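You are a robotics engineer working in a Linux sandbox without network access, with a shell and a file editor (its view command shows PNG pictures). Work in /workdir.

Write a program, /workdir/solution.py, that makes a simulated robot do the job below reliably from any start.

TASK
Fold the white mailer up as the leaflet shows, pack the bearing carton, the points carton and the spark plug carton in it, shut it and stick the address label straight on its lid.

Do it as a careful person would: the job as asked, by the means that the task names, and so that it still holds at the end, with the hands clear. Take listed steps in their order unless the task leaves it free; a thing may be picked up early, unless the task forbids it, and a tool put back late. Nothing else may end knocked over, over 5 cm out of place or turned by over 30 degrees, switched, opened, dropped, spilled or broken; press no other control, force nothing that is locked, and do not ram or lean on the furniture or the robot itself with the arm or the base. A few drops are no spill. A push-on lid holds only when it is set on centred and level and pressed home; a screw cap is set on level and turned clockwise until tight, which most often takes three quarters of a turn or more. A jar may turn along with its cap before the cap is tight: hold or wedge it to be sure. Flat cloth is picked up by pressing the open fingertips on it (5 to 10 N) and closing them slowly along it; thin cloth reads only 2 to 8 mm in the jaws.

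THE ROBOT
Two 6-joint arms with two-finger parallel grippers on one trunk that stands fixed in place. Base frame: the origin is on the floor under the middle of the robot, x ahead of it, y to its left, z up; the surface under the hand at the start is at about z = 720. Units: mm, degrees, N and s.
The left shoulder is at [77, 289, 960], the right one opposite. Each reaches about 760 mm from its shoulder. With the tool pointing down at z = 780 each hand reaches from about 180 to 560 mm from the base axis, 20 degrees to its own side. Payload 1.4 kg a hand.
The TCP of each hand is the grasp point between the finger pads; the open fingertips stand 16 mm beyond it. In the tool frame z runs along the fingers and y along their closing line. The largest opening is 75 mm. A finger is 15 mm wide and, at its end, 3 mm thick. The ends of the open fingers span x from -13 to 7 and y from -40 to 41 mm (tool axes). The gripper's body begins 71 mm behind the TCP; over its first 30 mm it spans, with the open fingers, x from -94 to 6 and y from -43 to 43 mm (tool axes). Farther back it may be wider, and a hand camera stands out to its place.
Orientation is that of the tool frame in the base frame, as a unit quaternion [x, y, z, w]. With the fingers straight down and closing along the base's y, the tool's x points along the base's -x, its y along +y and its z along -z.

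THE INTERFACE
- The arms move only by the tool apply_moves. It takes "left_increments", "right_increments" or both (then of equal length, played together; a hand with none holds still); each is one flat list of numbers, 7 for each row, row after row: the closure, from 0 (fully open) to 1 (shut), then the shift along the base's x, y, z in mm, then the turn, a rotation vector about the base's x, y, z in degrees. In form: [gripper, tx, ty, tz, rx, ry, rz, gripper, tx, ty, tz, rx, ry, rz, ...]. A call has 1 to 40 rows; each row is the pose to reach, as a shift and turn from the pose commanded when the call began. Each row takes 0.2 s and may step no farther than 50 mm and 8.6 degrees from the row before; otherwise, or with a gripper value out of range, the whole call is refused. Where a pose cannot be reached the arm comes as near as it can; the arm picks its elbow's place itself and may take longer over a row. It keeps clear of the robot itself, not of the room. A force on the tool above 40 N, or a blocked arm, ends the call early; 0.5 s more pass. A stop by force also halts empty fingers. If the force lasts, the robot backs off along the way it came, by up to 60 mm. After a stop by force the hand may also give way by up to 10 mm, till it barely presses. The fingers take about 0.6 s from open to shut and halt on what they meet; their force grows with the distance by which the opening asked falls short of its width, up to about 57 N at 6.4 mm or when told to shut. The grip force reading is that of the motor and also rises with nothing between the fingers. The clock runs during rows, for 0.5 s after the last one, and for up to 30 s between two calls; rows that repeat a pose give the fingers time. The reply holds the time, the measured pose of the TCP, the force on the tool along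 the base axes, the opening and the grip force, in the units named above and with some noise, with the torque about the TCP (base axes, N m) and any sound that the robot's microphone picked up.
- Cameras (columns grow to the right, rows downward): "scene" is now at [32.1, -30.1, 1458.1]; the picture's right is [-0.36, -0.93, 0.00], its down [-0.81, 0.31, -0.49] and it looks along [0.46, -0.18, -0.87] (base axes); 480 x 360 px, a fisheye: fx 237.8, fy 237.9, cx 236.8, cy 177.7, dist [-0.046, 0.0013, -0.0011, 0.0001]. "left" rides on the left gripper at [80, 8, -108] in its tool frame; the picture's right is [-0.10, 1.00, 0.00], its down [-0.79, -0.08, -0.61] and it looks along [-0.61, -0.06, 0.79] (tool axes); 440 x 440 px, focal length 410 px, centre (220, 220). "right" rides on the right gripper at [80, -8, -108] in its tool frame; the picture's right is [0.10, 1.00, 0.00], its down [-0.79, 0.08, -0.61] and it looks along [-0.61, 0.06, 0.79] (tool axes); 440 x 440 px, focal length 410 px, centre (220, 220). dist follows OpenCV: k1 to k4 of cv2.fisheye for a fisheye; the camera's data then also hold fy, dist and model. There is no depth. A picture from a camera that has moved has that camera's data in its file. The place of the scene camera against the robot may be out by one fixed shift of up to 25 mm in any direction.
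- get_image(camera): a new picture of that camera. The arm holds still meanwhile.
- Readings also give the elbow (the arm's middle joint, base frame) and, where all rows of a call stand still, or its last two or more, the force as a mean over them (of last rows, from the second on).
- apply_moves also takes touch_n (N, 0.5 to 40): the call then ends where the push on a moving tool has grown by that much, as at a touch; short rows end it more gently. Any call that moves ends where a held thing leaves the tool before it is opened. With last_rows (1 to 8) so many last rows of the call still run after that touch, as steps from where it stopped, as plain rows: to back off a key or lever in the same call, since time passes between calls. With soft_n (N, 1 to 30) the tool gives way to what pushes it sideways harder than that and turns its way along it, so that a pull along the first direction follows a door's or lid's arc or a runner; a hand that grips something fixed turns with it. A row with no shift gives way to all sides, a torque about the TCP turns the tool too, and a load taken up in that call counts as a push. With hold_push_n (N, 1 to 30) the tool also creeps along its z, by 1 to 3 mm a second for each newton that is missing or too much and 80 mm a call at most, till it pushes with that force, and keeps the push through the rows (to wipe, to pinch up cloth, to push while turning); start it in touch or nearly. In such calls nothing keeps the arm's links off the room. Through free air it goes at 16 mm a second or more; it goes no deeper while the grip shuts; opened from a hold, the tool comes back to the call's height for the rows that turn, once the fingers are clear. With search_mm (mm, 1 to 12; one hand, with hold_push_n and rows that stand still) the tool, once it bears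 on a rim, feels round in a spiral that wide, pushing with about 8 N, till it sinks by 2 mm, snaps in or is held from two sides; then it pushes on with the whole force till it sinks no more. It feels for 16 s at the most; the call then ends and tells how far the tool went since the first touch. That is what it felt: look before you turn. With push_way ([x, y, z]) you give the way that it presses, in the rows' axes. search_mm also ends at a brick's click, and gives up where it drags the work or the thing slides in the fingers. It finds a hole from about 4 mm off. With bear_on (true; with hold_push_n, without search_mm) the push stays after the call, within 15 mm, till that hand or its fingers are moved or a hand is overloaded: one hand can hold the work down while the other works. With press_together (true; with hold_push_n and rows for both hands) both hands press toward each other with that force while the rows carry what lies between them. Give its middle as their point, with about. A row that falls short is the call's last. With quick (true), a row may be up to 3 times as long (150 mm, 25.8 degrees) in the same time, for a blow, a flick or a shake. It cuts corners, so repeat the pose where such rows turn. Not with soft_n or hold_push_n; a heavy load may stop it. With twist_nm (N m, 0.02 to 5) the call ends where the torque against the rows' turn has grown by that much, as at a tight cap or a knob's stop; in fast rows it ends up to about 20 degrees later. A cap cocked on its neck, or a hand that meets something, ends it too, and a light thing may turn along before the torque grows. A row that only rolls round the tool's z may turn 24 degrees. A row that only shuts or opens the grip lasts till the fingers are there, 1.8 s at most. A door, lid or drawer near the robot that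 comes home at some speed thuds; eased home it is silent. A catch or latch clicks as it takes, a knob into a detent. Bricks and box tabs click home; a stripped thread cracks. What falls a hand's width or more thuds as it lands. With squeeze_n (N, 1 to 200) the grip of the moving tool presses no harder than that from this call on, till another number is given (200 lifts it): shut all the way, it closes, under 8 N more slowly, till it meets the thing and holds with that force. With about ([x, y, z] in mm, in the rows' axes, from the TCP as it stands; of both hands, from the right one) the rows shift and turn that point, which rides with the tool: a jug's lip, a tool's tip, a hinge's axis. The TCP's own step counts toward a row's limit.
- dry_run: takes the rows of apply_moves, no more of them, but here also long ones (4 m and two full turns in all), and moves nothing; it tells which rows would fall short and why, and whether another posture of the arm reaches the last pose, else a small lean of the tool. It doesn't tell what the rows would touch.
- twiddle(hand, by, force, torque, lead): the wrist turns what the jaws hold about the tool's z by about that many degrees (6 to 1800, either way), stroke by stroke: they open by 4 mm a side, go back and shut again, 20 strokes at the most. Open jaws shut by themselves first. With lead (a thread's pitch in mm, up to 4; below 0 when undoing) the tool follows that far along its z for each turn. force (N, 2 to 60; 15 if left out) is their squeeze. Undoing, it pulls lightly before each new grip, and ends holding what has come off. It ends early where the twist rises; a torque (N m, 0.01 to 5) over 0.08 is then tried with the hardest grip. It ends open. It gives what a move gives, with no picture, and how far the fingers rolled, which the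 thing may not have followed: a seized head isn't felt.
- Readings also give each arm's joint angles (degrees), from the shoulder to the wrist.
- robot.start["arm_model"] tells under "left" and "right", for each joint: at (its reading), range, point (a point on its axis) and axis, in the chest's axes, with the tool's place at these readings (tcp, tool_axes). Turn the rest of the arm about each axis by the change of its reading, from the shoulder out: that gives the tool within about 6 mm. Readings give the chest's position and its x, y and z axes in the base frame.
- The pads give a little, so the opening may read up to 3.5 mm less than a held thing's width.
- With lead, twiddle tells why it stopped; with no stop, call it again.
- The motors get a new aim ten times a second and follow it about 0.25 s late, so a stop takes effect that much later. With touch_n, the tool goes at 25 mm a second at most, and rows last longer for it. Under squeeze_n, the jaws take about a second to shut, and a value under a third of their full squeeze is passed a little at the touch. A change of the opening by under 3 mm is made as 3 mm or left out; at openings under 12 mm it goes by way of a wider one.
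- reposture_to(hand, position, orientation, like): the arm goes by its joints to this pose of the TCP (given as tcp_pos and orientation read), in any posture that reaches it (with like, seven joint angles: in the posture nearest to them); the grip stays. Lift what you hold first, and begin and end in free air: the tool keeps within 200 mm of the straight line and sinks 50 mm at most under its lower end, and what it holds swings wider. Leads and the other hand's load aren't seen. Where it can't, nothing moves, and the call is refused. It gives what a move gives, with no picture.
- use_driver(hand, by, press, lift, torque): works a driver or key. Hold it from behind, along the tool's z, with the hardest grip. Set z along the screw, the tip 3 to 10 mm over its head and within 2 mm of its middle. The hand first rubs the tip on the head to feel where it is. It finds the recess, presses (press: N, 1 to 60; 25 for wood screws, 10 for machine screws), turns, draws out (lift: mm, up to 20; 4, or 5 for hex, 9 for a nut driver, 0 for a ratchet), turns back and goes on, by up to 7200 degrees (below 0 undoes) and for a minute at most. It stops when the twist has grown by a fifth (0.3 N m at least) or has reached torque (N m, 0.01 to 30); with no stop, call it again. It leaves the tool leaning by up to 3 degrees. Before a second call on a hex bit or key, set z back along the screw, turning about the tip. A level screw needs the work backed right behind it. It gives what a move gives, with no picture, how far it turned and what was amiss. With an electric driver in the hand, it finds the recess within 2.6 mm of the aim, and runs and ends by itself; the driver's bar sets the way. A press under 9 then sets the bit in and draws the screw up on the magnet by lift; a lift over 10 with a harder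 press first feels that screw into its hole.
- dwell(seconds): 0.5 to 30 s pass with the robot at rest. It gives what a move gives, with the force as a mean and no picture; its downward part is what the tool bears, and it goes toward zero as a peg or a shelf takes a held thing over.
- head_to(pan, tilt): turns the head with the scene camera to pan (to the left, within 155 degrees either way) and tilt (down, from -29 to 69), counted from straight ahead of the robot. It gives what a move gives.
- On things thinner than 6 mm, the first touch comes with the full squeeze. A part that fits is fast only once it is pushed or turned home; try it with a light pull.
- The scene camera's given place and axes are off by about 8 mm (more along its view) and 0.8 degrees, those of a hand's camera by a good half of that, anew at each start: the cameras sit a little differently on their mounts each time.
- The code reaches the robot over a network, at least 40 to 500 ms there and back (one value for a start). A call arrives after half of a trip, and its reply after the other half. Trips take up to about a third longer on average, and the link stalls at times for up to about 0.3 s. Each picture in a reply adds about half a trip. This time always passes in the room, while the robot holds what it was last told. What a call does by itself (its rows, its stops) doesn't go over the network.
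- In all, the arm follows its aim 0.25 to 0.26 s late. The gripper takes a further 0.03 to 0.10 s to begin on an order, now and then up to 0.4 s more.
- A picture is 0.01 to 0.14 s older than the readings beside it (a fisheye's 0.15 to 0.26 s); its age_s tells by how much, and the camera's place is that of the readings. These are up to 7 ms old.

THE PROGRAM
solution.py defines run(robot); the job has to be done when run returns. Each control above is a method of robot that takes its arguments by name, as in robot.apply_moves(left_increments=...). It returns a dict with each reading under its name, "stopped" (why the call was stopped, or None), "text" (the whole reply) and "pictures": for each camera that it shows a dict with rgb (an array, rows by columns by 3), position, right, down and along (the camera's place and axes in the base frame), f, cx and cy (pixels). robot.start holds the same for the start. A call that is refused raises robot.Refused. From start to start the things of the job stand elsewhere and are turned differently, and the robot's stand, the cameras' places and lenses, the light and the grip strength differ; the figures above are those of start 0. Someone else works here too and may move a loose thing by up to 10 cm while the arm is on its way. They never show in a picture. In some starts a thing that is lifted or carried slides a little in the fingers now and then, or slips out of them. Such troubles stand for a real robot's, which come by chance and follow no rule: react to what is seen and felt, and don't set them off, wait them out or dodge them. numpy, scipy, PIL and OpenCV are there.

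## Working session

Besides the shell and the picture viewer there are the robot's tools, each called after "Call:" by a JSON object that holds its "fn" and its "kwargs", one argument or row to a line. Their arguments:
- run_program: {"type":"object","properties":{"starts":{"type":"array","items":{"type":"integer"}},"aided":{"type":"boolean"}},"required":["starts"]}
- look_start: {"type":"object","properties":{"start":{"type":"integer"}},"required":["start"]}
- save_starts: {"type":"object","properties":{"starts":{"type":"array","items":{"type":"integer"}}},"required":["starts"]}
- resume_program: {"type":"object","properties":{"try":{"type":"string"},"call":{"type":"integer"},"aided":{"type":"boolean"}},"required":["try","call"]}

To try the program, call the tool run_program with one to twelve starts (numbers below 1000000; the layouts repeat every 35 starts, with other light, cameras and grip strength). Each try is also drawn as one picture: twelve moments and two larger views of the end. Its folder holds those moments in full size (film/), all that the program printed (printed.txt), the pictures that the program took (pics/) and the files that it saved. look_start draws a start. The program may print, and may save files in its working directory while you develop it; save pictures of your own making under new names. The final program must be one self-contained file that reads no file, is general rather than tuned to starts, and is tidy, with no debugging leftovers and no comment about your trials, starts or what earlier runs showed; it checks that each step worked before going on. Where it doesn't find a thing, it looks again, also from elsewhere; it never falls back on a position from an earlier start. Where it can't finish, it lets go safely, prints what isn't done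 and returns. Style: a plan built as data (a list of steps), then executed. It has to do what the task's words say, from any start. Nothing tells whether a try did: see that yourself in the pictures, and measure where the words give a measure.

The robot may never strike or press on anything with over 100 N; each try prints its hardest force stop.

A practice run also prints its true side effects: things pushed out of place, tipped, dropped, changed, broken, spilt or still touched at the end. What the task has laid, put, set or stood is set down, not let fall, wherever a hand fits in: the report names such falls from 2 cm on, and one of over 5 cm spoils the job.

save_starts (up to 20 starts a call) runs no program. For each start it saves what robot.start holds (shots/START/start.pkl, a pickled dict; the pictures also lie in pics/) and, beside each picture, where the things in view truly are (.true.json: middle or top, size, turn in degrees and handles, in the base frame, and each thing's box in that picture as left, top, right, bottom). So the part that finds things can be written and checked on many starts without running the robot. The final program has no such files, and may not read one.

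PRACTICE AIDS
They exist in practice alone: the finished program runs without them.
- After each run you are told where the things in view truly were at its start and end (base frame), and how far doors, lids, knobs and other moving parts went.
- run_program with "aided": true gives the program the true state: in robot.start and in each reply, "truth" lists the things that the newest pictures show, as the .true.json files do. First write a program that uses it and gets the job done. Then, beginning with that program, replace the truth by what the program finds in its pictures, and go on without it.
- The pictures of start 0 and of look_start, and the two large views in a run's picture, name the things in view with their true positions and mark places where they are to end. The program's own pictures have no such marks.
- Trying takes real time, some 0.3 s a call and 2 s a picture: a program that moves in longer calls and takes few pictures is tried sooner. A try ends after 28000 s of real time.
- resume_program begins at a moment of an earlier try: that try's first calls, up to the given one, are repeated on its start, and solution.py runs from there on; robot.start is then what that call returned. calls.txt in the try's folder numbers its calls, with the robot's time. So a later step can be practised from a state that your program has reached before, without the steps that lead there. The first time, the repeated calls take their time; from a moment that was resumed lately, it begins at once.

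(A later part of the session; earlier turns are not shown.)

```bash
cd /workdir && cat src/b_box.py src/c_see.py
```

```text
# ---------------------------------------------------------------- the mailer

def mirrored(half):
    return list(half) + [(-x, y) for x, y in half[::-1] if x]


def flipped(outline, sx=1, sy=1):
    return [(sx * x, sy * y) for x, y in outline[::sx * sy]]


def list_panels():
    """Each panel of the flat blank: its parent, a point of its crease, the way it runs from there, its outline."""
    panels = {
        "floor": (None, None, None, mirrored([(103.3, -61.5), (103.3, 61.5)])),
        "front": ("floor", (0, -61.5), (0, -1), mirrored(
            [(0, -111.5), (4, -112.3), (7.2, -114.5), (9.3, -118), (10, -122.3), (99.8, -122.3), (99.8, -61.5)])),
        "back": ("floor", (0, 61.5), (0, 1), mirrored([(99.8, 61.5), (99.8, 122.4)])),
        "lid": ("back", (0, 122.4), (0, 1), mirrored([(92, 122.4), (92, 242.4)])),
        "tuck": ("lid", (0, 242.4), (0, 1), mirrored(
            [(87.8, 242.4), (87.8, 277), (86.3, 283.5), (82, 290), (76, 294.8), (68, 297.3)]))}
    ear = [(99.8, 64.3), (153.7, 64.3), (157.6, 68), (157.6, 104.2), (133, 118.4), (99.8, 120.7)]
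    for side, s in (("left", -1), ("right", 1)):
        for name, parent, x, outline in (
                ("front ear", "front", 99.8, flipped(ear, 1, -1)), ("back ear", "back", 99.8, ear),
                ("outer", "floor", 103.3, [(103.3, -63.3), (164.3, -63.3), (164.3, 63.3), (103.3, 63.3)]),
                ("top", side + " outer", 164.3, [(164.3, -59), (171.1, -59), (171.1, 59), (164.3, 59)]),
                ("inner", side + " top", 171.1, [(171.1, -59), (230.3, -56), (230.3, 56), (171.1, 59)]),
                ("wing", "lid", 92, [(92, 123.5), (97, 123.5), (101, 126.7), (109, 130.6), (115.3, 135.3), (121.7, 141.5),
                                     (133.6, 157), (144.2, 176), (144.2, 217.7), (92, 235.8)])):
            panels[side + " " + name] = parent, (s * x, 0), (s, 0), flipped(outline, s)
    return panels


PANELS = list_panels()


def flat_crease(name):
    """A frame on a panel's crease in the flat blank: x runs out along the panel, z to the mailer's inside."""
    _, point, way, _ = PANELS[name]
    return shift(*point, CARD / 2) @ rz(np.degrees(np.arctan2(way[1], way[0])))


def folded(name, angles):
    """The pose that takes a panel's points from the flat blank to their place with the creases at these angles."""
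    if PANELS[name][0] is None:
        return np.eye(4)
    return crease(name, angles) @ ry(-angles.get(name, 0.0)) @ inv(flat_crease(name))


def crease(name, angles):
    """Where that frame of a panel's crease is with the other creases at these angles."""
    return folded(PANELS[name][0], angles) @ flat_crease(name)


# ---------------------------------------------------------------- pictures

def sample(image, uv):
    return map_coordinates(image, [uv[..., 1], uv[..., 0]], order=1, cval=0.0)


def blur(image, sigma):
    return cv2.GaussianBlur(np.asarray(image, np.float32), (0, 0), sigma)


def grown(mask, size):
    """A mask widened by so many cells, or narrowed if that is below 0."""
    disc = cv2.getStructuringElement(cv2.MORPH_ELLIPSE, (2 * abs(size) + 1,) * 2)
    return (cv2.dilate if size > 0 else cv2.erode)(mask.astype(np.uint8), disc) > 0


class View:
    """A picture with the pose of the camera that took it. Its colours are measured against the table's."""

    def __init__(self, picture):
        self.pose = pose_of(picture["position"], picture["right"], picture["down"], picture["along"])
        self.focal = np.array([picture["f"], picture.get("fy", picture["f"])])
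        self.centre = np.array([picture["cx"], picture["cy"]]) - 0.5
        self.fisheye = [] if picture.get("dist") is None else list(picture["dist"])
        #@ self.rgb=picture["rgb"]
        r, g, b = rgb = np.moveaxis(blur(picture["rgb"], 0.7) + 3, 2, 0)
        brown = (1.6 * b < r) & (r < 2.7 * b) & (1.2 * g < r) & (r < 1.75 * g) & (g > 50)
        r, g, b = rgb / np.float32(np.median(rgb[:, brown], 1) if brown.sum() > 2000 else (125, 85, 60))[:, None, None]
        self.light, self.red, self.blue = g, np.log(r / g), np.log(b / g)
        self.card = (b - r) / 1.4                               # 1 on white card, 0 on the table
        self.foreign = np.minimum(np.hypot(self.red, self.blue) / 0.42, 1)
        self.free = np.ones_like(g)                             # 0 where the picture tells nothing

    def project(self, points, pose=None):
        p = apply(inv(self.pose if pose is None else pose), points)
        if not self.fisheye:
            return p[..., :2] / np.maximum(p[..., 2:], 1.0) * self.focal + self.centre
        radius = np.maximum(np.hypot(p[..., 0], p[..., 1]), 1e-9)
        angle = np.arctan2(radius, p[..., 2])
        bent = angle * np.polyval([*self.fisheye[::-1], 1], angle ** 2)
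        return p[..., :2] * (bent / radius)[..., None] * self.focal + self.centre

    def plan(self, image, height=0.0):
        """An image of this view as it falls on the map's grid at a height over the table."""
        uv = self.project(GRID + (TABLE + height) * UP).astype(np.float32)
        return cv2.remap(np.asarray(image, np.float32), uv[..., 0], uv[..., 1], cv2.INTER_LINEAR)

    def hide(self, middles, radii):
        """Marks what lies behind some balls as not seen."""
        self.free = self.free.copy()
        for middle, radius in zip(middles, radii):
            ray = middle - self.pose[:3, 3]
            if ray @ self.pose[:3, 2] > 20:
                across = unit(np.cross(ray, self.pose[:3, 0]))
                ring = [cos(a) * across + sin(a) * np.cross(unit(ray), across) for a in range(0, 360, 30)]
                cv2.fillConvexPoly(self.free, self.project(middle + (radius + 6) * np.array(ring)).round().astype(np.int32), 0)

    def cover(self, faces, zoom=1):
        """The pixels that some faces cover. A face is a pose and an outline in its plane z = 0."""
        mask = np.zeros(np.multiply(self.free.shape, zoom), np.uint8)
        for T, polygon in faces:
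            ring = np.c_[polygon, np.zeros(len(polygon))]
            ring = np.linspace(ring, np.roll(ring, -1, 0), 3, endpoint=False, axis=1).reshape(-1, 3)
            uv = np.clip((self.project(apply(T, ring)) + 0.5) * zoom - 0.5, -9000, 9000)
            cv2.fillPoly(mask, [np.round(uv * 8).astype(np.int32)], 1, shift=3)
        return mask


PITCH = 5.0
GRID = np.stack(np.meshgrid(np.arange(-150, 1101, PITCH), np.arange(-800, 801, PITCH), 0), -1)[:, :, 0]


def cell(points):
    """The map's column and row of points."""
    return (np.asarray(points)[..., :2] - GRID[0, 0, :2]) / PITCH


def peak(plan):
    """The highest value on a map, and its place."""
    return plan.max(), GRID.reshape(-1, 3)[plan.argmax()]


def rectangle(length, width):
    return mirrored([(length / 2, -width / 2), (length / 2, width / 2)])


def cuboid(T, size):
    """The faces of a block that stands with the middle of its foot at T."""
    x, y, z = size
    T = T @ shift(z=z / 2)
    return [(T @ facing @ shift(z=s * depth / 2), outline) for s in (-1, 1) for facing, depth, outline in (
        (rz(0), z, rectangle(x, y)), (rx(90), y, rectangle(x, z)), (ry(90), x, rectangle(z, y)))]


def edge_points(polygon, step=4.0):
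    """Points along a counter-clockwise outline in the plane z = 0, and the outward normals there."""
    corners = np.c_[polygon, np.zeros(len(polygon))]
    runs = np.roll(corners, -1, 0) - corners
    counts = (np.linalg.norm(runs, axis=1) / step).astype(int)
    shares = np.concatenate([(np.arange(count) + 0.5) / count for count in counts if count])
    corners, runs = np.repeat(corners, counts, 0), np.repeat(runs, counts, 0)
    return corners + shares[:, None] * runs, unit(np.cross(runs, UP))


def placed_edges(poses, points, normals):
    """Edge points, their normals and their tangents, each taken to the base frame by its pose."""
    turned = lambda vectors: (poses[..., :3, :3] @ vectors[..., None])[..., 0]
    return turned(points) + poses[..., :3, 3], turned(normals), turned(np.cross(UP, normals))


def seen_edges(view, points, normals, tangents):
    """The pixels of edge points, and the way outward across the edge there."""
    uv = view.project(points)
    across, along = (unit(view.project(points + way) - uv + 1e-9) for way in (normals, tangents))
    return uv, unit(across - along * (across * along).sum(1, keepdims=True) + 1e-9)


def outline(view, faces, step=4.0):
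    """The edge points that lie on the faces' common outline in a view: their faces' numbers, the points, their normals."""
    edges = [edge_points(polygon, step) for _, polygon in faces]
    numbers = np.repeat(np.arange(len(faces)), [len(points) for points, _ in edges])
    points, normals = (np.vstack(part) for part in zip(*edges))
    uv, across = seen_edges(view, *placed_edges(np.array([T for T, _ in faces])[numbers], points, normals))
    mask = view.cover(faces, 3)
    outside = np.all([map_coordinates(mask, 3 * (uv + d * across).T[::-1] + 1, order=0, cval=1) == 0 for d in (0.6, 1.8, 3)], 0)
    return numbers[outside], points[outside], normals[outside]


def seek(view, parts, frame, reach, yaws, step):
    """Tries a grid of shifts and turns of frame for the one at which outlines stand out best.

    Each part is an image and a function that gives, for a frame, faces that are bright in it.
    """
    pixels = step * view.focal[0] / np.linalg.norm(frame[:3, 3] - view.pose[:3, 3])
    parts = [(blur(image, 0.7 * pixels), faces_at) for image, faces_at in parts]
    line = np.arange(-int(reach / step), int(reach / step) + 1) * step
    shifts, best = np.array([(x, y, 0) for x in line for y in line]), (-np.inf, frame)
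    for yaw in yaws:
        scores = np.zeros(len(shifts))
        for image, faces_at in parts:
            faces = faces_at(frame @ rz(yaw))
            numbers, points, normals = outline(view, faces, 2 * step)
            edges = placed_edges(np.array([T for T, _ in faces])[numbers], points, normals)
            uv, across = view.project(edges[0] + shifts[:, None]), 1.3 * pixels * seen_edges(view, *edges)[1]
            fall = (sample(image, uv - across) - sample(image, uv + across)) * sample(view.free, uv + across)
            scores += fall.sum(1) / max(len(points), 1)
        if scores.max() > best[0]:
            best = scores.max(), shift(*shifts[scores.argmax()]) @ frame @ rz(yaw)
    return best[1]


def find_edges(view, image, edges, reach):
    """Seeks, across each edge, the steepest outward fall of image: which are found, where, and the way across."""
    uv, across = seen_edges(view, *edges)
    offsets = np.arange(-reach - 1, reach + 1.01, 0.25)
    line = uv[:, None] + across[:, None] * offsets[:, None]
    profile = sample(image, line)
    fall = profile[:, :-8] - profile[:, 8:]
    best = fall.argmax(1)
    found = (fall.max(1) > 0.15) & (sample(view.free, line).min(1) > 0.99) & (best > 0) & (best < fall.shape[1] - 1)
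    return found, uv + across * offsets[4:-4][best][:, None], across


def fit_shape(view, image, faces_at, x, spread, reaches):
    """Fits the parameters x of faces_at(x), which may move by about spread, to the outline in an image.

    Gives the parameters, the information on them and the share of the visible outline that fits.
    """
    prior, spread = np.array(x, float), np.array(spread, float)
    for reach in reaches:
        numbers, points, normals = outline(view, faces_at(x))
        edges_at = lambda x: placed_edges(np.array([T for T, _ in faces_at(x)])[numbers], points, normals)
        found, seen, across = find_edges(view, image, edges_at(x), reach)
        if found.sum() < 12:
            return prior, np.zeros((len(x), len(x))), 0.0
        misses = lambda x: ((view.project(edges_at(x)[0][found]) - seen[found]) * across[found]).sum(1)
        slope = (np.array([misses(x + d) for d in np.eye(len(x)) * 0.01]) - misses(x)).T / 0.01
        for _ in range(3):
            miss = misses(x)
            weight = 1 / (1 + (miss / (0.25 * reach)) ** 2)
            information = slope.T @ (weight[:, None] * slope)
            x = x - np.linalg.solve(information + np.diag(spread ** -2), slope.T @ (weight * miss) + (x - prior) / spread ** 2)
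    uv, across = seen_edges(view, *edges_at(x))
    visible = np.minimum(*(sample(view.free, uv + d * across) for d in (-reach - 1, reach + 1))) > 0.99
    return x, information, (np.abs(misses(x)) < 0.5 * reach).sum() / max(visible.sum(), 1)


def fit_place(view, image, faces_at, frame, rise=0.01):
    """Fits the place and turn of a level thing, and its height by about rise: its frame, and the share that fits."""
    frame_of = lambda x: shift(*x[:3]) @ frame @ rz(x[3])
    x, _, share = fit_shape(view, image, lambda x: faces_at(frame_of(x)), np.zeros(4), (20, 20, rise, 10),
                            (3, 2, 2) if view.fisheye else (10, 7, 5, 3, 3))
    return frame_of(x), share


# ---------------------------------------------------------------- finding things

BLANK = mirrored([
    (0, -111.5), (4, -112.3), (7.2, -114.5), (9.3, -118), (10, -122.3), (99.5, -122.3), (100, -120.5), (133, -118),
    (157.6, -104.1), (157.6, -68), (153.7, -64.3), (153.7, -63.3), (165, -63.3), (165, -59), (230.3, -56), (230.3, -44),
    (233, -43), (233, -22), (230.3, -21), (230.3, 21), (233, 22), (233, 43), (230.3, 44), (230.3, 56), (165, 59.2),
    (165, 63.3), (153.7, 63.3), (153.7, 64.3), (157.6, 68), (157.6, 104.3), (133, 118.7), (101, 120.8), (100, 122.4),
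    (97, 123.5), (101, 126.7), (109, 130.6), (115.3, 135.3), (121.7, 141.5), (133.6, 157), (144.2, 176), (144.2, 217.7),
    (94, 235.2), (93.5, 242.5), (87.8, 242.5), (87.8, 277), (86.3, 283.5), (82, 290), (76, 294.8), (68, 297.3), (0, 297.3)])
LABEL, FEEDER = (90, 60), (118, 120, 75)


def blank_faces(frame):
    return [(frame @ shift(z=CARD), BLANK)]


def label_faces(frame):
    """The label's frame lies at its middle; x runs from its free end into the feeder."""
    return [(frame, rectangle(*LABEL))]


def feeder_faces(frame):
    return cuboid(frame @ shift(37.5, 0, -FEEDER[2]), FEEDER)


def find_blank(view):
    """The flat blank's frame from a scene picture, and the share of its outline that is seen there."""
    plan = view.plan(np.clip(4 * view.card - 1, 0, 1))
    half, best = 66, (-np.inf,)
    for yaw in range(-180, 180, 4):
        inside = np.zeros((2 * half + 1,) * 2, np.float32)
        corners = np.array(BLANK) @ rz(yaw)[:2, :2].T / PITCH + half
        cv2.fillPoly(inside, [np.round(corners * 8).astype(np.int32)], 1.0, shift=3)
        score, place = peak(cv2.filter2D(plan, -1, blur(inside, 0.8) - blur(inside, 3), borderType=cv2.BORDER_CONSTANT))
        best = max(best, (score, *place[:2], yaw))
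    return fit_place(view, view.card, blank_faces, on_table(*best[1:]))


def match_blank(view, frame, search):
    """Where the blank seems to lie for this view's camera pose: its frame, the information on it, the share seen."""
    pivot = view.pose[:3, 3] + view.pose[:3, 2] * (TABLE - view.pose[2, 3]) / min(view.pose[2, 2], -0.5)
    pivot, rest = shift(*pivot), shift(*-pivot) @ frame
    pivot = seek(view, [(np.clip(3 * view.card - 0.5, 0, 1), lambda T: blank_faces(T @ rest))], pivot, search,
                 np.arange(-int(search / 7.5), int(search / 7.5) + 1) * 1.5, 3.0)
    x, _, _ = fit_shape(view, view.card, lambda x: blank_faces(pivot @ nudge(x) @ rest), np.zeros(6), (50, 50, 30, 8, 8, 8),
                        (4, 3, 3, 2, 2) if view.fisheye else (14, 10, 7, 5, 3, 2, 2))
    frame = pivot @ nudge(x) @ rest
    _, information, share = fit_shape(view, view.card, lambda x: blank_faces(frame @ nudge(x)), np.zeros(6), np.ones(6), (2,))
    return frame, information, share


def find_table(view):
    """The cells of the map that belong to the table."""
    bare = grown(view.plan(view.foreign < 0.45) > 0.5, -3)
    _, labels, sizes, _ = cv2.connectedComponentsWithStats(bare.astype(np.uint8))
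    parts = [k for k in range(1, len(sizes)) if sizes[k, 4] > 600 and 150 < GRID[labels == k][:, 0].mean() < 850]
    hull = cv2.convexHull(np.argwhere(np.isin(labels, parts))[:, ::-1].astype(np.int32))
    return grown(cv2.fillConvexPoly(np.zeros(bare.shape, np.uint8), hull, 1), 3)


class Carton:
    """One of the things to pack: its size, the test of its colour, its place in the mailer, and how it is held for that."""

    def __init__(self, name, size, colour, slot, dip, ahead):
        self.name, self.size, self.colour, self.slot = name, size, colour, slot
        self.frame = None           # its x runs along the faces that are gripped for packing
        self.packing_grasp = self.grasp(dip, ahead)

    def grasp(self, dip, ahead, turn=0, roll=180):
        """The fingertips' pose in the carton's frame, a share of its length ahead of its middle, and its width there."""
        length, width = np.roll(self.size[:2], turn // 90)
        return rz(turn) @ shift(ahead * length, 0, self.size[2] / 2 - 1) @ heading(0, dip, roll), width

    def like_turns(self):
        """The turns that leave the carton's shape as it is."""
        return range(0, 360, 90 if self.size[0] == self.size[1] else 180)

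    def faces(self, frame):
        return cuboid(frame, self.size)

    def coloured(self, view, where):
        """How much of this carton's colour shows at its best place among some cells of the map, and that place."""
        colour = self.colour(view) * view.free * (view.light > 0.2)
        return peak(blur(view.plan(colour, self.size[2]), 2.5) * where)

    def find(self, view, where):
        """The carton's frame on the table, or None."""
        score, place = self.coloured(view, where)
        if score < 0.12:
            return None
        frame = seek(view, [(view.foreign, self.faces)], on_table(*place[:2], 0), 30, range(0, 180, 10), 2.5)
        frame, share = fit_place(view, view.foreign, self.faces, frame)
        #@ self.note=score,share
        return frame if share > 0.5 else None


def is_blue(view):
    return view.blue - view.red > 1.05


def is_red(view):
    return view.red > 0.27


def is_yellow(view):
    return (view.blue < -0.3) & (view.red < 0.15)


def list_cartons():
    return [Carton("bearing carton", (52, 52, 18), is_blue, (-22, 28), 48, -0.1),
            Carton("points carton", (40, 60, 20), is_red, (-22, -26), 65, 0.18),
            Carton("spark plug carton", (88, 24, 24), is_yellow, (41, 2), 58, 0)]


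def find_label(view, where):
    """The frame of the label on its feeder, or None."""
    grey = (view.blue - view.red > 0.4) * view.free
    white, dark = (view.plan(grey * shade, FEEDER[2]) * where for shade in (view.light > 1.5, view.light < 1.2))
    score, place = peak(blur(grown(dark > 0.5, -1), 10) * grown(where, -12))
    if score < 0.15:
        return None
    place = peak((blur(white, 4) - blur(white, 14)) * (np.linalg.norm(GRID - place, axis=2) < 95))[1]
    light = np.minimum(view.light / 2.2, 1)
    frame = seek(view, [(light, label_faces), (view.foreign, feeder_faces)], shift(*place[:2], TABLE + FEEDER[2]), 24,
                 range(-90, 91, 6), 3.0)
    frame, share = fit_place(view, light, label_faces, frame)
    #@ NOTE[:]=score,share
    return frame if share > 0.5 else None


def mailer_faces(frame, angles):
    poses = {name: frame @ folded(name, angles) for name in PANELS}
    return [(poses[name] @ shift(z=z), PANELS[name][3]) for name in PANELS for z in (0, CARD)]


def best_angle(view, frame, angles, name, tried):
    """Of some angles of a crease, the one at which the mailer best covers the card that is seen."""
    card = np.clip((view.blue - view.red) / 0.63, 0, 1) * (view.light > 0.75)
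    evidence = (card - 0.55) * view.free
    scores = [(view.cover(mailer_faces(frame, {**angles, name: a})) * evidence).sum() - 0.05 * abs(a - angles.get(name, 0))
              for a in tried]
    return tried[int(np.argmax(scores))]


def fit_mailer(view, frame, angles, spreads):
    """The mailer's frame and angles, of which those in spreads are unsure by so much; and the share that fits."""
    frame_of = lambda x: shift(*x[:2]) @ frame @ rz(x[2])
    angles_of = lambda x: {**angles, **dict(zip(spreads, x[3:]))}
    x, information, share = fit_shape(
        view, view.card, lambda x: mailer_faces(frame_of(x), angles_of(x)),
        np.r_[0, 0, 0, [angles.get(name, 0.0) for name in spreads]], (10, 10, 4, *spreads.values()), (4, 3, 2, 2))
    return frame_of(x), angles_of(x), share
```

```bash
cd /workdir && cat src/d_cal.py src/e_job.py
```

```text
# ---------------------------------------------------------------- calibration

class Survey:
    """Works out the errors of the arms and cameras from pictures of the flat blank."""

    def __init__(self, arms):
        self.arms = arms
        self.places = []            # x, y and yaw of the blank, each time that it has lain still
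        self.sightings = []
        self.tips = {}              # where each hand's camera shows its open fingertips
        self.scene_error = np.zeros(6)

    def add(self, arm, view, given, frame, information):
        """Notes a sighting by an arm's camera, or by the scene camera, whose pose is read as given."""
        slack = np.diag([0.5, 0.5, 0.5, 0.15, 0.15, 0.15]) ** 2
        weight = np.linalg.cholesky(np.linalg.inv(np.linalg.inv(information + 1e-4 * np.eye(6)) + slack)).T
        self.sightings.append((arm, given, inv(view.pose) @ frame, weight, len(self.places) - 1))

    def solve(self):
        count = len(ARM_MEAN)
        for_arm = {arm: slice(k * count, (k + 1) * count) for k, arm in enumerate(self.arms)}
        scene, places = slice(2 * count, 2 * count + 6), slice(2 * count + 6, None)
        mean = np.r_[ARM_MEAN, ARM_MEAN, np.zeros(6)]
        spread = np.r_[ARM_SPREAD, ARM_SPREAD, 14, 14, 16, 0.8, 0.8, 0.8]

        def misses(x, sighting):
            arm, given, seen, weight, place = sighting
            camera = given @ nudge(x[scene]) if arm is None else arm.camera(given, x[for_arm[arm]])
            T = inv(camera @ seen) @ on_table(*x[places][3 * place:3 * place + 3])
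            return weight @ np.r_[T[:3, 3], rotvec(T)]

        def tip_misses(x, arm):
            view, pixels = self.tips[arm]
            return (view.project(OPEN_TIPS, arm.lens @ nudge(x[for_arm[arm]][MOUNT])) - pixels).ravel() / 1.2

        x = np.r_[self.arms[0].errors, self.arms[1].errors, self.scene_error, np.ravel(self.places)]
        index = np.arange(len(x))
        terms = [(misses, s, np.r_[index[scene if s[0] is None else for_arm[s[0]]], index[places][3 * s[4]:3 * s[4] + 3]])
                 for s in self.sightings] + [(tip_misses, arm, index[for_arm[arm]][MOUNT]) for arm in self.tips]
        for _ in range(3):
            normal = np.diag(np.r_[spread ** -2.0, np.full(len(x) - len(spread), 1e-6)])
            gradient = np.r_[(x[:len(mean)] - mean) / spread ** 2, np.zeros(len(x) - len(spread))]
            sizes = []
            for function, item, used in terms:
                miss = function(x, item)
                slope = np.array([function(x + 0.01 * (index == k), item) - miss for k in used]).T / 0.01
                weight = 1 / np.sqrt(1 + miss @ miss / 25)
                normal[np.ix_(used, used)] += weight * slope.T @ slope
                gradient[used] += weight * slope.T @ miss
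                sizes.append(np.linalg.norm(miss))
            x = x - np.linalg.solve(normal, gradient)
        for arm in self.arms:
            arm.errors = x[for_arm[arm]]
        self.scene_error, self.places = x[scene], list(x[places].reshape(-1, 3))
        return np.array(sizes)


def find_tips(views):
    """The pixels of the two fingertips, from pictures of one hand's camera with its fingers open."""
    reds = [view.light * np.exp(view.red) for view in views]
    bright = np.max([red / np.percentile(red, 90) for red in reds], 0)
    dark = cv2.morphologyEx((bright < 0.62).astype(np.uint8), cv2.MORPH_OPEN, np.ones((3, 3)))
    labels = cv2.connectedComponents(dark)[1]
    hand = (dark > 0) & np.isin(labels, labels[-40])
    tips = []
    for first in (0, hand.shape[1] // 2):
        rows, columns = np.nonzero(hand[:, first:first + hand.shape[1] // 2])
        tips.append([first + columns[rows <= rows.min() + 3].mean(), rows.min() - 0.5])
    return np.array(tips), hand


OPEN_TIPS = np.array([[5.5, -39.5, 16], [5.5, 39.5, 16]])


# ---------------------------------------------------------------- the robot at the table

HEAD = dict(pan=0.0, tilt=58.0)
SPRING = {"front": 4, "back": 4, "lid": 5, "tuck": 6, "ear": 10, "wing": 8, "inner": 6, "outer": 2, "top": 3}


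def face_points(faces, step=12.0):
    """Points on the edges of faces, and on the lines from there to their middles."""
    rims = [apply(T, np.vstack([edge_points(polygon, min(step, np.ptp(polygon, axis=0).max() - 1))[0],
                                np.c_[polygon, np.zeros(len(polygon))]])) for T, polygon in faces]
    return np.vstack([np.linspace(rim, rim.mean(0), 3, endpoint=False).reshape(-1, 3) for rim in rims])


def footprint(polygons):
    """The cells of the map that some outlines cover."""
    mask = np.zeros(GRID.shape[:2], np.uint8)
    for polygon in polygons:
        cv2.fillPoly(mask, [np.round(cell(polygon) * 8).astype(np.int32)], 1, shift=3)
    return mask > 0


def laid(T, polygon):
    return apply(T, np.c_[polygon, np.zeros(len(polygon))])


def distance_to(cells):
    """A function that gives how far points lie from some cells of the map."""
    distances = PITCH * np.minimum(cv2.distanceTransform((~cells).astype(np.uint8), cv2.DIST_L2, 5), 200)
    return lambda points: sample(distances, cell(points))


class Job:
    """The robot, and what it knows of the things on the table."""

    def __init__(self, robot):
        self.rig = Rig(robot)
        self.left, self.right = self.arms = self.rig.arms
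        self.survey = Survey(self.arms)
        self.masks = {}             # where each hand's open fingers leave its camera's view free
        self.frame = None           # the mailer's
        self.angles = {}            # of its creases that have been bent
        self.cartons = list_cartons()       # those that are still on the table
        self.label = None           # its frame on the feeder
        self.table = self.tall = self.clutter = np.zeros(GRID.shape[:2], bool)
        self.scene = None, None     # the count of calls when the newest scene picture was taken, and that picture
        self.backdrop = 1.0         # where the scene camera has the bare table behind the mailer

    def other(self, arm):
        return self.right if arm is self.left else self.left

    # Looking

    def look(self, arm=None):
        """A picture from an arm's camera or from the scene camera, with its corrected pose."""
        name = arm.name if arm else "scene"
        if not arm and self.scene[0] == self.rig.calls:
            return copy(self.scene[1])
        self.rig.wait()
        view = View(self.rig.call("get_image", camera=name)["pictures"][name])
        if arm:
            view.given, view.pose = arm.q, arm.camera(arm.q, arm.errors)
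            view.free = self.masks.get(arm, view.free)
        else:
            view.given, view.pose = view.pose, view.pose @ nudge(self.survey.scene_error)
        for seen in self.arms:
            if seen is not arm:
                view.hide(*seen.body(seen.q, seen.opening))
        #@ log_view(self,view,name)
        if not arm:
            self.scene = self.rig.calls, view
        return copy(view)

    def locate(self, *unsure):
        """Finds the mailer anew, and the angles of its creases; those named may stand at any angle."""
        for attempt in range(2):
            view = self.look()
            view.free = view.free * self.backdrop
            frame, angles, share = self.fit(view, self.frame, unsure)
            if share < 0.7:
                other = seek(view, [(np.clip(2 * view.card, 0, 1), lambda T: mailer_faces(T, self.angles))],
                             self.frame, 126, range(-35, 36, 5), 6.0)
                frame, angles, share = max((frame, angles, share), self.fit(view, other, unsure), key=lambda fit: fit[2])
            #@ log_locate(self,frame,angles,share,unsure)
            if share > 0.55:
                self.frame, self.angles = frame, angles
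                return
            self.park()
        raise Failed("the mailer isn't seen as it should be")

    def fit(self, view, frame, unsure):
        angles = dict(self.angles)
        for _ in range(2 if unsure else 1):
            for name in unsure:
                angles[name] = best_angle(view, frame, angles, name, np.arange(-90, 151, 8.0))
                angles[name] = best_angle(view, frame, angles, name, angles[name] + np.arange(-6, 7, 2.0))
            frame, angles, share = fit_mailer(view, frame, angles, {name: SPRING[name.split()[-1]] for name in angles})
        return frame, angles, share

    def confirm(self):
        """With a hand on its way to the mailer: checks that it still lies there."""
        before = self.frame
        self.locate()
        if max(np.divide(gap(before, self.frame), (15, 6))) > 1:
            raise Moved("the mailer has been moved")

    def find(self, finder, what):
        """Looks for a thing with the scene camera, then with the hands' cameras from round the table."""
        where = grown(self.table, -4)
        frame = finder(self.look(), where)
        if frame is None:
            self.park()
            frame = finder(self.look(), where)
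        for arm in self.arms:
            for x, y, azimuth in ((330, 430, 60), (470, 400, 20), (420, 220, 0)):
                if frame is None:
                    self.swing_to(arm, Way(shift(x, y * arm.side, TABLE + 280) @ heading(azimuth * arm.side, 95, 180), OPEN))
                    frame = finder(self.look(arm), where)
            if frame is None:
                self.park(arm)
        if frame is None:
            raise Failed("the %s isn't found" % what)
        return frame

    def map_table(self):
        """Finds the table and all that stands on it."""
        self.park()
        view = self.look()
        self.table = find_table(view)
        self.label = self.find(find_label, "label")
        for carton in self.cartons:
            carton.frame = self.find(carton.find, carton.name)
        loose = grown(view.cover(blank_faces(self.frame) + [f for c in self.cartons for f in c.faces(c.frame)]), 4)
        feeder = view.cover(feeder_faces(self.label) + label_faces(self.label))
        other = grown((view.foreign > 0.6) & ~loose & (view.free > 0), -1)
        self.tall = grown(grown(view.plan(other & ~grown(feeder, 4)) > 0.5, -2) & grown(self.table, -8), 3)
        self.clutter = self.tall | footprint(laid(*face) for face in feeder_faces(self.label) + label_faces(self.label))
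        self.backdrop = 1.0 - grown(other | (feeder > 0), 2)
        #@ log_map(self,view)

    # Moving through free air

    def obstacles(self, but=None):
        faces = mailer_faces(self.frame, self.angles)[::2] if self.frame is not None else []
        if self.label is not None:
            faces += feeder_faces(self.label) + label_faces(self.label)
        for carton in self.cartons:
            faces += carton.faces(carton.frame) if carton is not but and carton.frame is not None else []
        rim = GRID[self.tall & ~grown(self.tall, -1)][::3]
        return cKDTree(np.vstack([rim + (0.15 * z, 0, TABLE + z) for z in range(10, 300, 30)] + ([face_points(faces)] if faces else [[UP]])))

    def clearance(self, arm, q, width, obstacles, load=0.0):
        """How far an arm, with a load of that radius in its fingers, keeps from the things, the table and the other arm."""
        middles, radii = arm.body(q, width)
        other = self.other(arm)
        others, sizes = other.body(other.goal, other.width)
        tip = arm.tip_at(q)[:3, 3]
        return min((obstacles.query(middles)[0] - radii).min(), (middles[:, 2] - radii).min() - TABLE,
                   (np.linalg.norm(middles[:, None] - others, axis=2) - radii[:, None] - sizes).min(),
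                   obstacles.query(tip)[0] - load)

    def swing_to(self, arm, way, carrying=None):
        """Takes a hand by its joints to a pose, over whatever stands between."""
        way, obstacles = as_way(way), self.obstacles(carrying)
        width = max(arm.width, way.width or 0)
        load = max(carrying.size) / 2 if carrying else 0
        clear = lambda q: self.clearance(arm, q, width, obstacles, load)
        end = arm.solve(way.tip)
        needed, routes = min(14, clear(arm.goal) - 2, clear(end) - 2), []
        for rise in (0, 25, 50, 90, 140, 200):
            level = min(arm.wanted[2, 3], way.tip[2, 3]) + rise
            try:
                route = [arm.solve(shift(z=max(level - T[2, 3], rise / 2)) @ T) for T in (arm.wanted, way.tip) if rise] + [end]
            except Failed:
                continue
            routes.append((min(clear(q) for a, b in zip([arm.goal] + route, route)
                               for q in np.linspace(a, b, 3 + int(np.abs(b - a).max() / 6))), route))
            if routes[-1][0] >= needed:
                break
        least, route = max(routes, key=lambda found: found[0])
        #@ if least<needed: print('   tight swing',arm.name,round(least),round(needed),way.tip[:3,3].round())
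        self.rig.move({arm: [Way(joints=q) for q in route[:-1]] + [Way(width=way.width, joints=end)]}, 120 if carrying else 200)

    def park(self, *arms):
        for arm in arms or sorted(self.arms, key=lambda arm: -arm.wanted[2, 3]):
            rest = tool((230, 500 * arm.side, 930), -UP, rotate(rz(45 * arm.side), (-1, 0, 0)))
            if gap(arm.wanted, rest)[0] > 5:
                self.swing_to(arm, rest)

    # Paths at the mailer are given in its frame and as for the left hand; the right hand mirrors them.

    def placed(self, paths):
        return {arm: [as_way(way).placed(self.frame, arm.side) for way in ways] for arm, ways in paths.items()}

    def move(self, arm, *ways, **options):
        self.rig.move(self.placed({arm: ways}), **options)

    def follow(self, arm, *ways, **options):
        self.rig.follow(self.placed({arm: ways}), **options)

    def swing(self, arm, way, carrying=None):
        self.swing_to(arm, self.placed({arm: [way]})[arm][0], carrying)

    def draw_back(self, arm, distance, **options):
        self.rig.move({arm: [SLACK, arm.wanted @ shift(z=-distance)]}, **options)

    def stand_off(self, *arms):
        """Takes hands to where they wait beside the mailer without hiding it."""
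        for arm in arms:
            self.swing_to(arm, shift(330, np.clip(self.frame[1, 3], -40, 120) + 370 * arm.side, TABLE + 190)
                          @ heading(15 * arm.side, 80, 180))

    def let_go(self):
        """Brings both hands clear, whatever they were doing."""
        for arm in self.arms:
            arm.goal, arm.push, arm.extra = arm.q.copy(), np.zeros(6), np.zeros(3)
            self.rig.move({arm: [SLACK]})
        for arm in sorted(self.arms, key=lambda arm: -arm.wanted[2, 3]):
            for act in (lambda: self.rig.grip(arm, min(arm.opening + 16, OPEN)), lambda: self.draw_back(arm, 70, speed=50),
                        lambda: self.park(arm)):
                try:
                    act()
                except Failed:
                    arm.goal = arm.q.copy()

    # Calibration

    def survey_poses(self, arm, count):
        """Varied poses, well over the table, from which a hand's camera sees the blank."""
        random, poses, obstacles = np.random.default_rng(len(self.survey.sightings)), [], self.obstacles()
        while len(poses) < count:
            T = rz(random.uniform(-80, 20) * arm.side) @ ry(180 - random.uniform(-20, 45)) @ rx(random.uniform(-25, 25))
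            T = T @ rz(random.uniform(-100, 100))
            camera = T @ inv(TIP) @ arm.lens
            target = apply(self.frame, [random.uniform(-130, 130), random.uniform(-60, 170), 0])
            T[:3, 3] = target - rotate(camera, [0, -0.2, 1]) * random.uniform(230, 340) - camera[:3, 3]
            q, room = arm.exact(T)
            if room > 12 and camera[2, 2] < -0.55 and T[2, 3] > TABLE + 115 and T[0, 3] > 230:
                if self.clearance(arm, q, OPEN, obstacles) > 45:
                    poses.append(q)
        route = [arm.goal]
        while poses:
            route.append(poses.pop(int(np.argmin([np.abs(q - route[-1]).max() for q in poses]))))
        return route[1:]

    def sight_blank(self):
        """Finds the flat blank with the scene camera."""
        self.park()
        view = self.look()
        frame, share = find_blank(view)
        if share < 0.45:
            raise Failed("the flat mailer isn't found")
        return frame, view

    def calibrate(self, count):
        """Learns the errors of the arms and cameras from pictures of the blank where it lies now."""
        survey = self.survey
        self.frame, scene = self.sight_blank()
        survey.places.append([*self.frame[:2, 3], yaw_of(self.frame)])
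        survey.add(None, scene, scene.given, *match_blank(scene, self.frame, 3)[:2])
        for arm in self.arms:
            views = []
            for q in self.survey_poses(arm, count):
                self.swing_to(arm, Way(arm.tip_at(q), OPEN))
                views.append(self.look(arm))
            if gap(self.sight_blank()[0], on_table(*survey.places[-1]))[0] > 8:
                raise Moved("the mailer has been moved")
            if arm not in self.masks:
                tips, hand = find_tips(views)
                survey.tips[arm], self.masks[arm] = (views[0], tips), 1.0 - grown(hand, 3).astype(np.float32)
            used = 0
            for view in views:
                view.free, view.pose = self.masks[arm], arm.camera(view.given, arm.errors)
                frame, information, share = match_blank(view, on_table(*survey.places[-1]), 45 if used < 3 else 15)
                if share > 0.7:
                    survey.add(arm, view, view.given, frame, information)
                    sizes = survey.solve()
                    used += 1
            #@ print('   cal',arm.name,used,sizes.round(1))
            if used < count / 2:
                raise Failed("the %s hand's camera doesn't see the blank well" % arm.name)
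        self.frame = on_table(*survey.places[-1])
```

```bash
cd /workdir && cat src/e_place.py src/k_plan.py
```

```text
# ---------------------------------------------------------------- making room

def box(left, right, front, back):
    return [(left, front), (right, front), (right, back), (left, back)]


class Station:
    """Where the mailer lies for a stage of the work: as near to a handy place as may be, with room for all that it
    and the low parts of the hands sweep. The farther left it lies, the more it is turned."""

    def __init__(self, x, y, most_y, turn, card, hands):
        self.x, self.y, self.most_y, self.turn, self.card = x, y, most_y, turn, card
        self.rim = np.vstack([edge_points(polygon, 8)[0] for polygon in card + hands])

    def yaw(self, y):
        return -90 + self.turn * (y - self.y)

    def cost(self, frame, room):
        x, y = frame[:2, 3]
        lack = max(0, 15 - room(apply(frame, self.rim)).min())
        return np.square([(x - self.x) / 12, (y - self.y) / 50, wrap(yaw_of(frame) - self.yaw(y)) / 4, lack / 2]).sum()

    def place(self, job):
        room = distance_to(job.clutter)
        return min((on_table(x, y, self.yaw(y) + skew) for x, y, skew in product(
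            range(self.x, self.x - 55, -6), range(self.y - 60, self.most_y + 1, 10), (-4, 0, 4))), key=lambda T: self.cost(T, room))

    def suits(self, job):
        """Whether the mailer lies well enough where it is."""
        room, best = distance_to(job.clutter), self.place(job)
        return self.cost(job.frame, room) < self.cost(best, room) + 2 or max(np.divide(gap(best, job.frame), (9, 3))) < 1


FLAT = Station(416, 20, 180, 0.12, [BLANK, box(-250, 250, -160, 70)], [box(0, 271, -135, 65)])
LEFT_SIDE = Station(415, 10, 180, 0.08, [box(-275, 233, -125, 125)], [])
RIGHT_SIDE = Station(395, 10, 240, 0.03, [box(-110, 275, -125, 125)], [box(0, 303, -171, 186), box(0, 360, -156, 96)])
SHUTTING = Station(440, 0, 120, 0.0, [box(-150, 150, -100, 100)], [box(0, 195, -100, 130)])
STATIONS = (FLAT, LEFT_SIDE, RIGHT_SIDE, SHUTTING)
PIVOT = shift(0, 60)            # the middle of the flat blank


def drag_route(job, target):
    """Poses of the flat blank, a stroke apart, that take it to target past the things that can't be moved."""
    room = distance_to(job.clutter | (GRID[..., 0] < 120))
    rim = edge_points(BLANK, 12)[0]
    frame_at = lambda p: on_table(*p) @ inv(PIVOT)
    clear = lambda p: room(apply(frame_at(p), rim)).min()
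    start, end = (np.r_[(T @ PIVOT)[:2, 3], yaw_of(T)] for T in (job.frame, target))
    needed, turn, routes = min(20, clear(start) - 3, clear(end) - 3), wrap(end[2] - start[2]), []
    for yaw in start[2] + np.array([turn, turn - 360 * np.sign(turn)]):
        routes.append([start, np.r_[end[:2], yaw]])
        routes += [[start, np.r_[x, y, start[2]], np.r_[x, y, yaw], np.r_[end[:2], yaw]]
                   for x in range(400, 501, 20) for y in range(0, 261, 20)]
    strokes = lambda a, b: max(np.linalg.norm((b - a)[:2]) / 110, abs(b - a)[2] / 45)
    for route in sorted(routes, key=lambda route: sum(map(strokes, route, route[1:])) + 0.01 * len(route)):
        legs = [(a, b) for a, b in zip(route, route[1:]) if strokes(a, b) > 0.12 or b is route[-1]]
        if all(clear(p) >= needed for a, b in legs for p in np.linspace(a, b, 2 + int(8 * strokes(a, b)))):
            return [frame_at(p) for a, b in legs for p in np.linspace(a, b, 2 + int(strokes(a, b)))[1:]]
    raise Failed("there is no room to turn the mailer")


def between_frames(A, B, count):
    """Frames of the mailer, evenly from A to B."""
    return [blend(A @ PIVOT, B @ PIVOT, s) @ inv(PIVOT) for s in np.linspace(0, 1, count)]


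def drag(job, target):
    """One stroke: both hands press on the flat blank and slide it to target."""
    frames = between_frames(job.frame, target, 3 + int(max(np.divide(gap(job.frame @ PIVOT, target @ PIVOT), (20, 8)))))
    middle, on_top = frames[len(frames) // 2], distance_to(~job.table)
    points = np.array([(x, y, CARD) for x in range(-140, 141, 10) for y in range(-100, 221, 10)
                       if cv2.pointPolygonTest(np.float32(BLANK), (x, y), True) > 13])
    points = points[np.minimum(on_top(apply(job.frame, points)), on_top(apply(target, points))) > 25]
    paths = {}
    for arm in job.arms:
        x, y, _ = (middle @ PIVOT)[:3, 3]
        point = points[np.linalg.norm(apply(middle, points) - (np.clip(x, 350, 480), y + 145 * arm.side, TABLE), axis=1).argmin()]
        paths[arm] = [shift(*apply(T, point)) @ heading(-5 * arm.side, 72, 180) for T in frames]
        job.swing_to(arm, Way(shift(z=45) @ paths[arm][0], 0))
    job.rig.move({arm: [shift(z=6) @ path[0]] for arm, path in paths.items()})
    job.rig.settle(*job.arms, within=1.5, tries=2)
    job.rig.move({arm: [path[0], Way(push=-7 * UP)] for arm, path in paths.items()}, 40)
    job.rig.follow({arm: [Way(T, push=3.8 * unit((T - last)[:3, 3] + 1e-6) - 7 * UP, loose=UP) for last, T in zip(path, path[1:])]
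                    + [Way(path[-1], push=3 * unit((path[-1] - path[-2])[:3, 3] + 1e-6) - 7 * UP, loose=UP)] * 2
                    for arm, path in paths.items()}, most=3, speed=60)
    #@ [brief(job,'dragged',a,'') for a in job.arms]
    job.rig.move({arm: [Way(push=-6 * UP), SLACK, shift(z=40) @ path[-1]] for arm, path in paths.items()})
    job.frame = target


def shove(job, arm, target):
    """Slides the mailer by its standing front wall."""
    jaws = lambda height=0: shift(-35, -62, 36 + height) @ heading(0, 75, 180)
    job.swing(arm, Way(jaws(80), 40))
    job.confirm()
    job.move(arm, jaws(80), jaws())
    job.rig.settle(arm)
    job.rig.grip(arm, 0, 20)
    job.frame = target
    job.move(arm, jaws(), speed=50)
    job.rig.settle(arm)
    job.rig.grip(arm, 40)
    job.move(arm, jaws(80))


def bring(job, station):
    """Brings the mailer to a station, after taking the cartons out of its way and out of that of later stages."""
    for _ in range(16):
        job.park()
        job.locate()
        flat, there, place = job.angles.get("front", 0) < 45, station.suits(job), station.place(job)
        route = [job.frame] + ([] if there else drag_route(job, place) if flat else [place])
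        swept = [laid(T, polygon) for A, B in zip(route, route[1:] + route[-1:]) for T in between_frames(A, B, 8)
                 for polygon in (station.card if there or not flat else [BLANK])]
        for later in STATIONS[STATIONS.index(station):]:
            swept += [laid(T, polygon) for T in [later.place(job)] for polygon in later.card]
        if clear_cartons(job, footprint(swept)):
            continue
        if there:
            return
        if flat:
            drag(job, route[1])
        else:
            shove(job, job.right if max(T[1, 3] for T in route) < 110 else job.left, place)
    raise Failed("the mailer doesn't get to its place")


# ---------------------------------------------------------------- the cartons

def reach_of(job, arm, grasp, width, obstacles):
    """How well a hand can come to a grasp: the least of its room to its limits and to the things round it."""
    room = arm.room(grasp, grasp @ shift(z=-70), shift(z=40) @ grasp)
    if room < 3:
        return room
    raised = shift(z=14) @ grasp
    return min(room, *(job.clearance(arm, arm.exact(T)[0], min(width + 24, OPEN), obstacles) for T in (raised, raised @ shift(z=-60))))


def packing_hand(job, carton, frame, obstacles):
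    """The hand, and the carton's frame among its like turns, that serve best for packing it; and how well."""
    arm = job.left if frame[1, 3] > 0 else job.right
    grasp, width = carton.packing_grasp
    reach, turn = max((reach_of(job, arm, frame @ rz(turn) @ grasp, width, obstacles), turn) for turn in carton.like_turns())
    return arm, frame @ rz(turn), reach


def pick(job, arm, carton, grasp, width):
    """Takes a carton from the table, after a close look at it."""
    job.swing_to(arm, Way(carton.frame @ grasp @ shift(z=-70), OPEN))
    job.rig.settle(arm, within=1.5, tries=2)
    view = job.look(arm)
    seen = carton.find(view, np.linalg.norm(GRID - carton.frame[:3, 3] * (1, 1, 0), axis=2) < 70)
    if seen is None:
        raise Moved("the %s isn't where it was" % carton.name)
    seen = fit_place(view, view.foreign, carton.faces, seen, 5.0)[0]
    seen = min((seen @ rz(turn) for turn in carton.like_turns()), key=lambda T: gap(T, carton.frame)[1])
    #@ if not globals().get('MOCK'): print('   close look',carton.name,(seen-carton.frame)[:3,3],round(wrap(yaw_of(seen)-yaw_of(carton.frame)),1),carton.note)
    if max(np.divide(gap(seen, carton.frame), (28, 20))) > 1:
        raise Moved("the %s has been moved" % carton.name)
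    job.rig.move({arm: [Way(seen @ grasp @ shift(z=-35), min(width + 24, OPEN))]})
    job.rig.settle(arm)
    job.rig.move({arm: [seen @ grasp]}, 60)
    job.rig.settle(arm, tries=2)
    job.rig.grip(arm, 0, 8)
    job.rig.wait(1)
    check_held(arm, carton, width)
    job.rig.move({arm: [shift(z=22) @ seen @ grasp]}, 60)


def check_held(arm, carton, width):
    if not width - 6 < arm.opening < width + 3:
        raise Failed("the %s isn't in the fingers" % carton.name)


def set_down(job, arm, carton, frame, grasp, width):
    job.rig.move({arm: [shift(z=7) @ frame @ grasp]}, 60)
    job.rig.settle(arm)
    check_held(arm, carton, width)
    job.rig.move({arm: [shift(z=-2.5) @ frame @ grasp]}, 30)
    job.rig.grip(arm, width + 7)
    carton.frame = frame


def move_aside(job, carton, swept):
    """Sets a carton down clear of the swept cells, and turned as the packing grasp needs."""
    obstacles = job.obstacles(carton)
    others = footprint(laid(c.frame, rectangle(*c.size[:2])) for c in job.cartons if c is not carton)
    rim = edge_points(rectangle(*carton.size[:2]), 10)[0]
    limits = [(distance_to(cells), least) for cells, least in ((swept, 40), (job.clutter, 45), (others, 45), (~job.table, 22))]
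    here = carton.frame[:3, 3]
    side = 1 if here[1] > 0 else -1
    spots = [(x, y, yaw) for x in range(260, 661, 20) for y in range(-600, 641, 20) for yaw in range(-40, 41, 20)]
    cost = lambda x, y, yaw: (0.4 * np.hypot(x - here[0], y - here[1]) + np.hypot(x - 420, y - 330 * side)
                              + abs(yaw - np.degrees(np.arctan2(y - 300 * side, x - 60))))
    grasps = []
    for arm, turn, dip, roll, ahead in product(job.arms, range(0, 360, 90), (90, 70, 55, 45), (0, 180), (0, -0.25)):
        grasp, width = carton.grasp(dip, ahead, turn, roll)
        if width < 65:
            reach = reach_of(job, arm, carton.frame @ grasp, width, obstacles)
            grasps.append((min(reach, 10) + dip / 50 + 8 * ahead - width / 20 + arm.side * side, arm, grasp, width))
    grasps.sort(key=lambda option: -option[0])
    places = (on_table(*spot) for spot in sorted(spots, key=lambda spot: cost(*spot)))
    places = (T for T in places if all(room(apply(T, rim)).min() > least for room, least in limits))
    places = list(islice((T for T in places if packing_hand(job, carton, T, obstacles)[2] > 8), 12))
    for (merit, arm, grasp, width), place, turn in product(grasps[:12], places, carton.like_turns()):
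        end = place @ rz(turn)
        if reach_of(job, arm, end @ grasp, width, obstacles) > 5:
            #@ print('   aside',carton.name,here,round(yaw_of(carton.frame)),'->',place[:2,3],round(yaw_of(place)),arm.name,round(merit),width)
            pick(job, arm, carton, grasp, width)
            job.swing_to(arm, shift(z=22) @ end @ grasp, carton)
            set_down(job, arm, carton, end, grasp, width)
            job.rig.move({arm: [Way(width=min(width + 24, OPEN)), shift(z=50) @ end @ grasp]})
            return
    raise Failed("there is no free place for the " + carton.name)


def clear_cartons(job, swept):
    """Moves one carton that lies in or at the swept cells, if there is one; tells whether it did."""
    room = distance_to(swept)
    for carton in job.cartons:
        carton.frame = job.find(carton.find, carton.name)
    for carton in job.cartons:
        if room(laid(carton.frame, rectangle(*carton.size[:2]))).min() < 14:
            move_aside(job, carton, swept)
            return True
    return False


def inside(job):
    """The cells of the map over the mailer's floor."""
    return footprint([laid(job.frame, box(-85, 85, -55, 55))])


def is_packed(job, carton):
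    packed = carton.coloured(job.look(), inside(job))[0] > 0.12
    if packed:
        job.cartons.remove(carton)
    return packed


def pack(job, carton):
    carton.frame = job.find(carton.find, carton.name)
    arm, frame, reach = packing_hand(job, carton, carton.frame, job.obstacles(carton))
    if reach < 4:
        move_aside(job, carton, footprint(laid(job.frame, polygon) for polygon in SHUTTING.card))
        arm, frame, reach = packing_hand(job, carton, carton.frame, job.obstacles(carton))
    grasp, width = carton.packing_grasp
    carton.frame = frame
    pick(job, arm, carton, grasp, width)
    over = lambda x, y, z: job.frame @ shift(x, y, z) @ rz(90) @ grasp
    (x, y), beside = carton.slot, -175 * arm.side
    job.swing_to(arm, over(beside, -35, 25), carton)
    job.locate()
    check_held(arm, carton, width)
    job.rig.move({arm: [over(beside, -35, 76), over(x, min(y, 0), 76), over(x, y, 70)]}, 100)
    job.rig.settle(arm, within=1.5, tries=2)
    set_down(job, arm, carton, job.frame @ shift(x, y, CARD) @ rz(90), grasp, width)
    #@ brief(job,'set',arm,arm.name)
    job.rig.move({arm: [over(x, y, 66), over(x, min(y, 0), 76), over(beside, -35, 90)]}, 100)
    job.stand_off(arm)


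# ---------------------------------------------------------------- the plan

class Step:
    """One step of the job: what to do, and how to tell that it worked.

    bends gives, for each crease that the step moves, its usual angle afterwards, and the least and most allowed.
    """

    def __init__(self, title, action, *arguments, bends=None, check=None, at=None, tries=3):
        self.title, self.action, self.arguments = title, action, arguments
        self.bends, self.check, self.at, self.tries = bends or {}, check, at, tries

    def do(self, job):
        if self.at:
            bring(job, self.at)
        self.action(job, *self.arguments)
        job.angles.update({name: usual for name, (usual, *_) in self.bends.items()})
        if self.bends:
            job.locate(*self.bends)
        for name, (_, *limits) in self.bends.items():
            if limits and not limits[0] <= job.angles[name] <= limits[1]:
                raise Failed("the %s stands at %.0f degrees" % (name, job.angles[name]))
        if self.check and not self.check(job, *self.arguments):
            raise Failed("it isn't seen to be done")


def look_round(job):
    job.rig.call("head_to", **HEAD)
    job.frame = job.sight_blank()[0]
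    job.map_table()


def learn_errors(job, count):
    job.calibrate(count)
    job.map_table()


def side_steps(arm, station):
    side = arm.name
    return [Step("fold the %s ears in" % side, fold_ears, arm, at=station,
                 bends={side + " front ear": (92, 40, 160), side + " back ear": (92, 40, 160)}),
            Step("roll the %s wall over" % side, fold_side, arm, at=station,
                 bends={side + " outer": (90, 80, 100), side + " top": (80,), side + " inner": (100, 60, 160)})]


def make_plan(job):
    left, right = job.arms
    return [
        Step("find the things", look_round),
        Step("check the arms and cameras", learn_errors, 9),
        Step("lay the mailer ready", learn_errors, 7, at=FLAT),
        Step("lift the right wall's edge", prise_side, right, at=FLAT, bends={"right inner": (19, 9, 50)}),
        Step("lift the left wall's edge", prise_side, left, at=FLAT, bends={"left inner": (19, 9, 50)}),
        Step("lift the front wall's edge", prise_front, left, at=FLAT, bends={"front": (11, 5, 50)}),
        Step("fold the front wall up", fold_front, left,
             bends={"front": (93, 75, 112), "left front ear": (-40,), "right front ear": (-40,)}),
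        Step("lift the left wing's edge", prise_wing, left, bends={"left wing": (14, 6, 40)}),
        Step("fold the back wall up", fold_back, left,
             bends={"back": (92, 75, 112), "lid": (0,), "left wing": (5,), "left back ear": (-14,), "right back ear": (-14,)}),
        *side_steps(left, LEFT_SIDE),
        *side_steps(right, RIGHT_SIDE),
        *[Step("pack the " + carton.name, pack, carton, at=SHUTTING, check=is_packed, tries=5) for carton in job.cartons],
        Step("fold the left wing in", fold_wing, left, at=SHUTTING, bends={"left wing": (103, 85, 160)}),
        Step("fold the right wing in", fold_wing, right, at=SHUTTING, bends={"right wing": (103, 85, 160)}),
        Step("fold the tuck in", fold_tuck, right, bends={"lid": (-5,), "tuck": (58, 35, 110)}),
        Step("shut the lid", shut_lid, right, bends={"lid": (90, 82, 100), "tuck": (90, 70, 160)}),
        Step("stick the label on", stick_label, right, check=label_is_on)]


def carry_out(job, step):
    for _ in range(step.tries):
        try:
            step.do(job)
            return True
        except (Failed, job.rig.robot.Refused) as trouble:
            print("Trouble as I tried to %s: %s." % (step.title, trouble))
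            #@ if STRICT and not isinstance(trouble,Moved): return False
            job.let_go()
    return False


def run(robot):
    job = Job(robot)
    plan = make_plan(job)
    for number, step in enumerate(plan):
        if not carry_out(job, step):
            print("Not done: " + "; ".join(step.title for step in plan[number:]) + ".")
            return
    job.park()
    print("The mailer is folded, packed, shut and labelled.")
```

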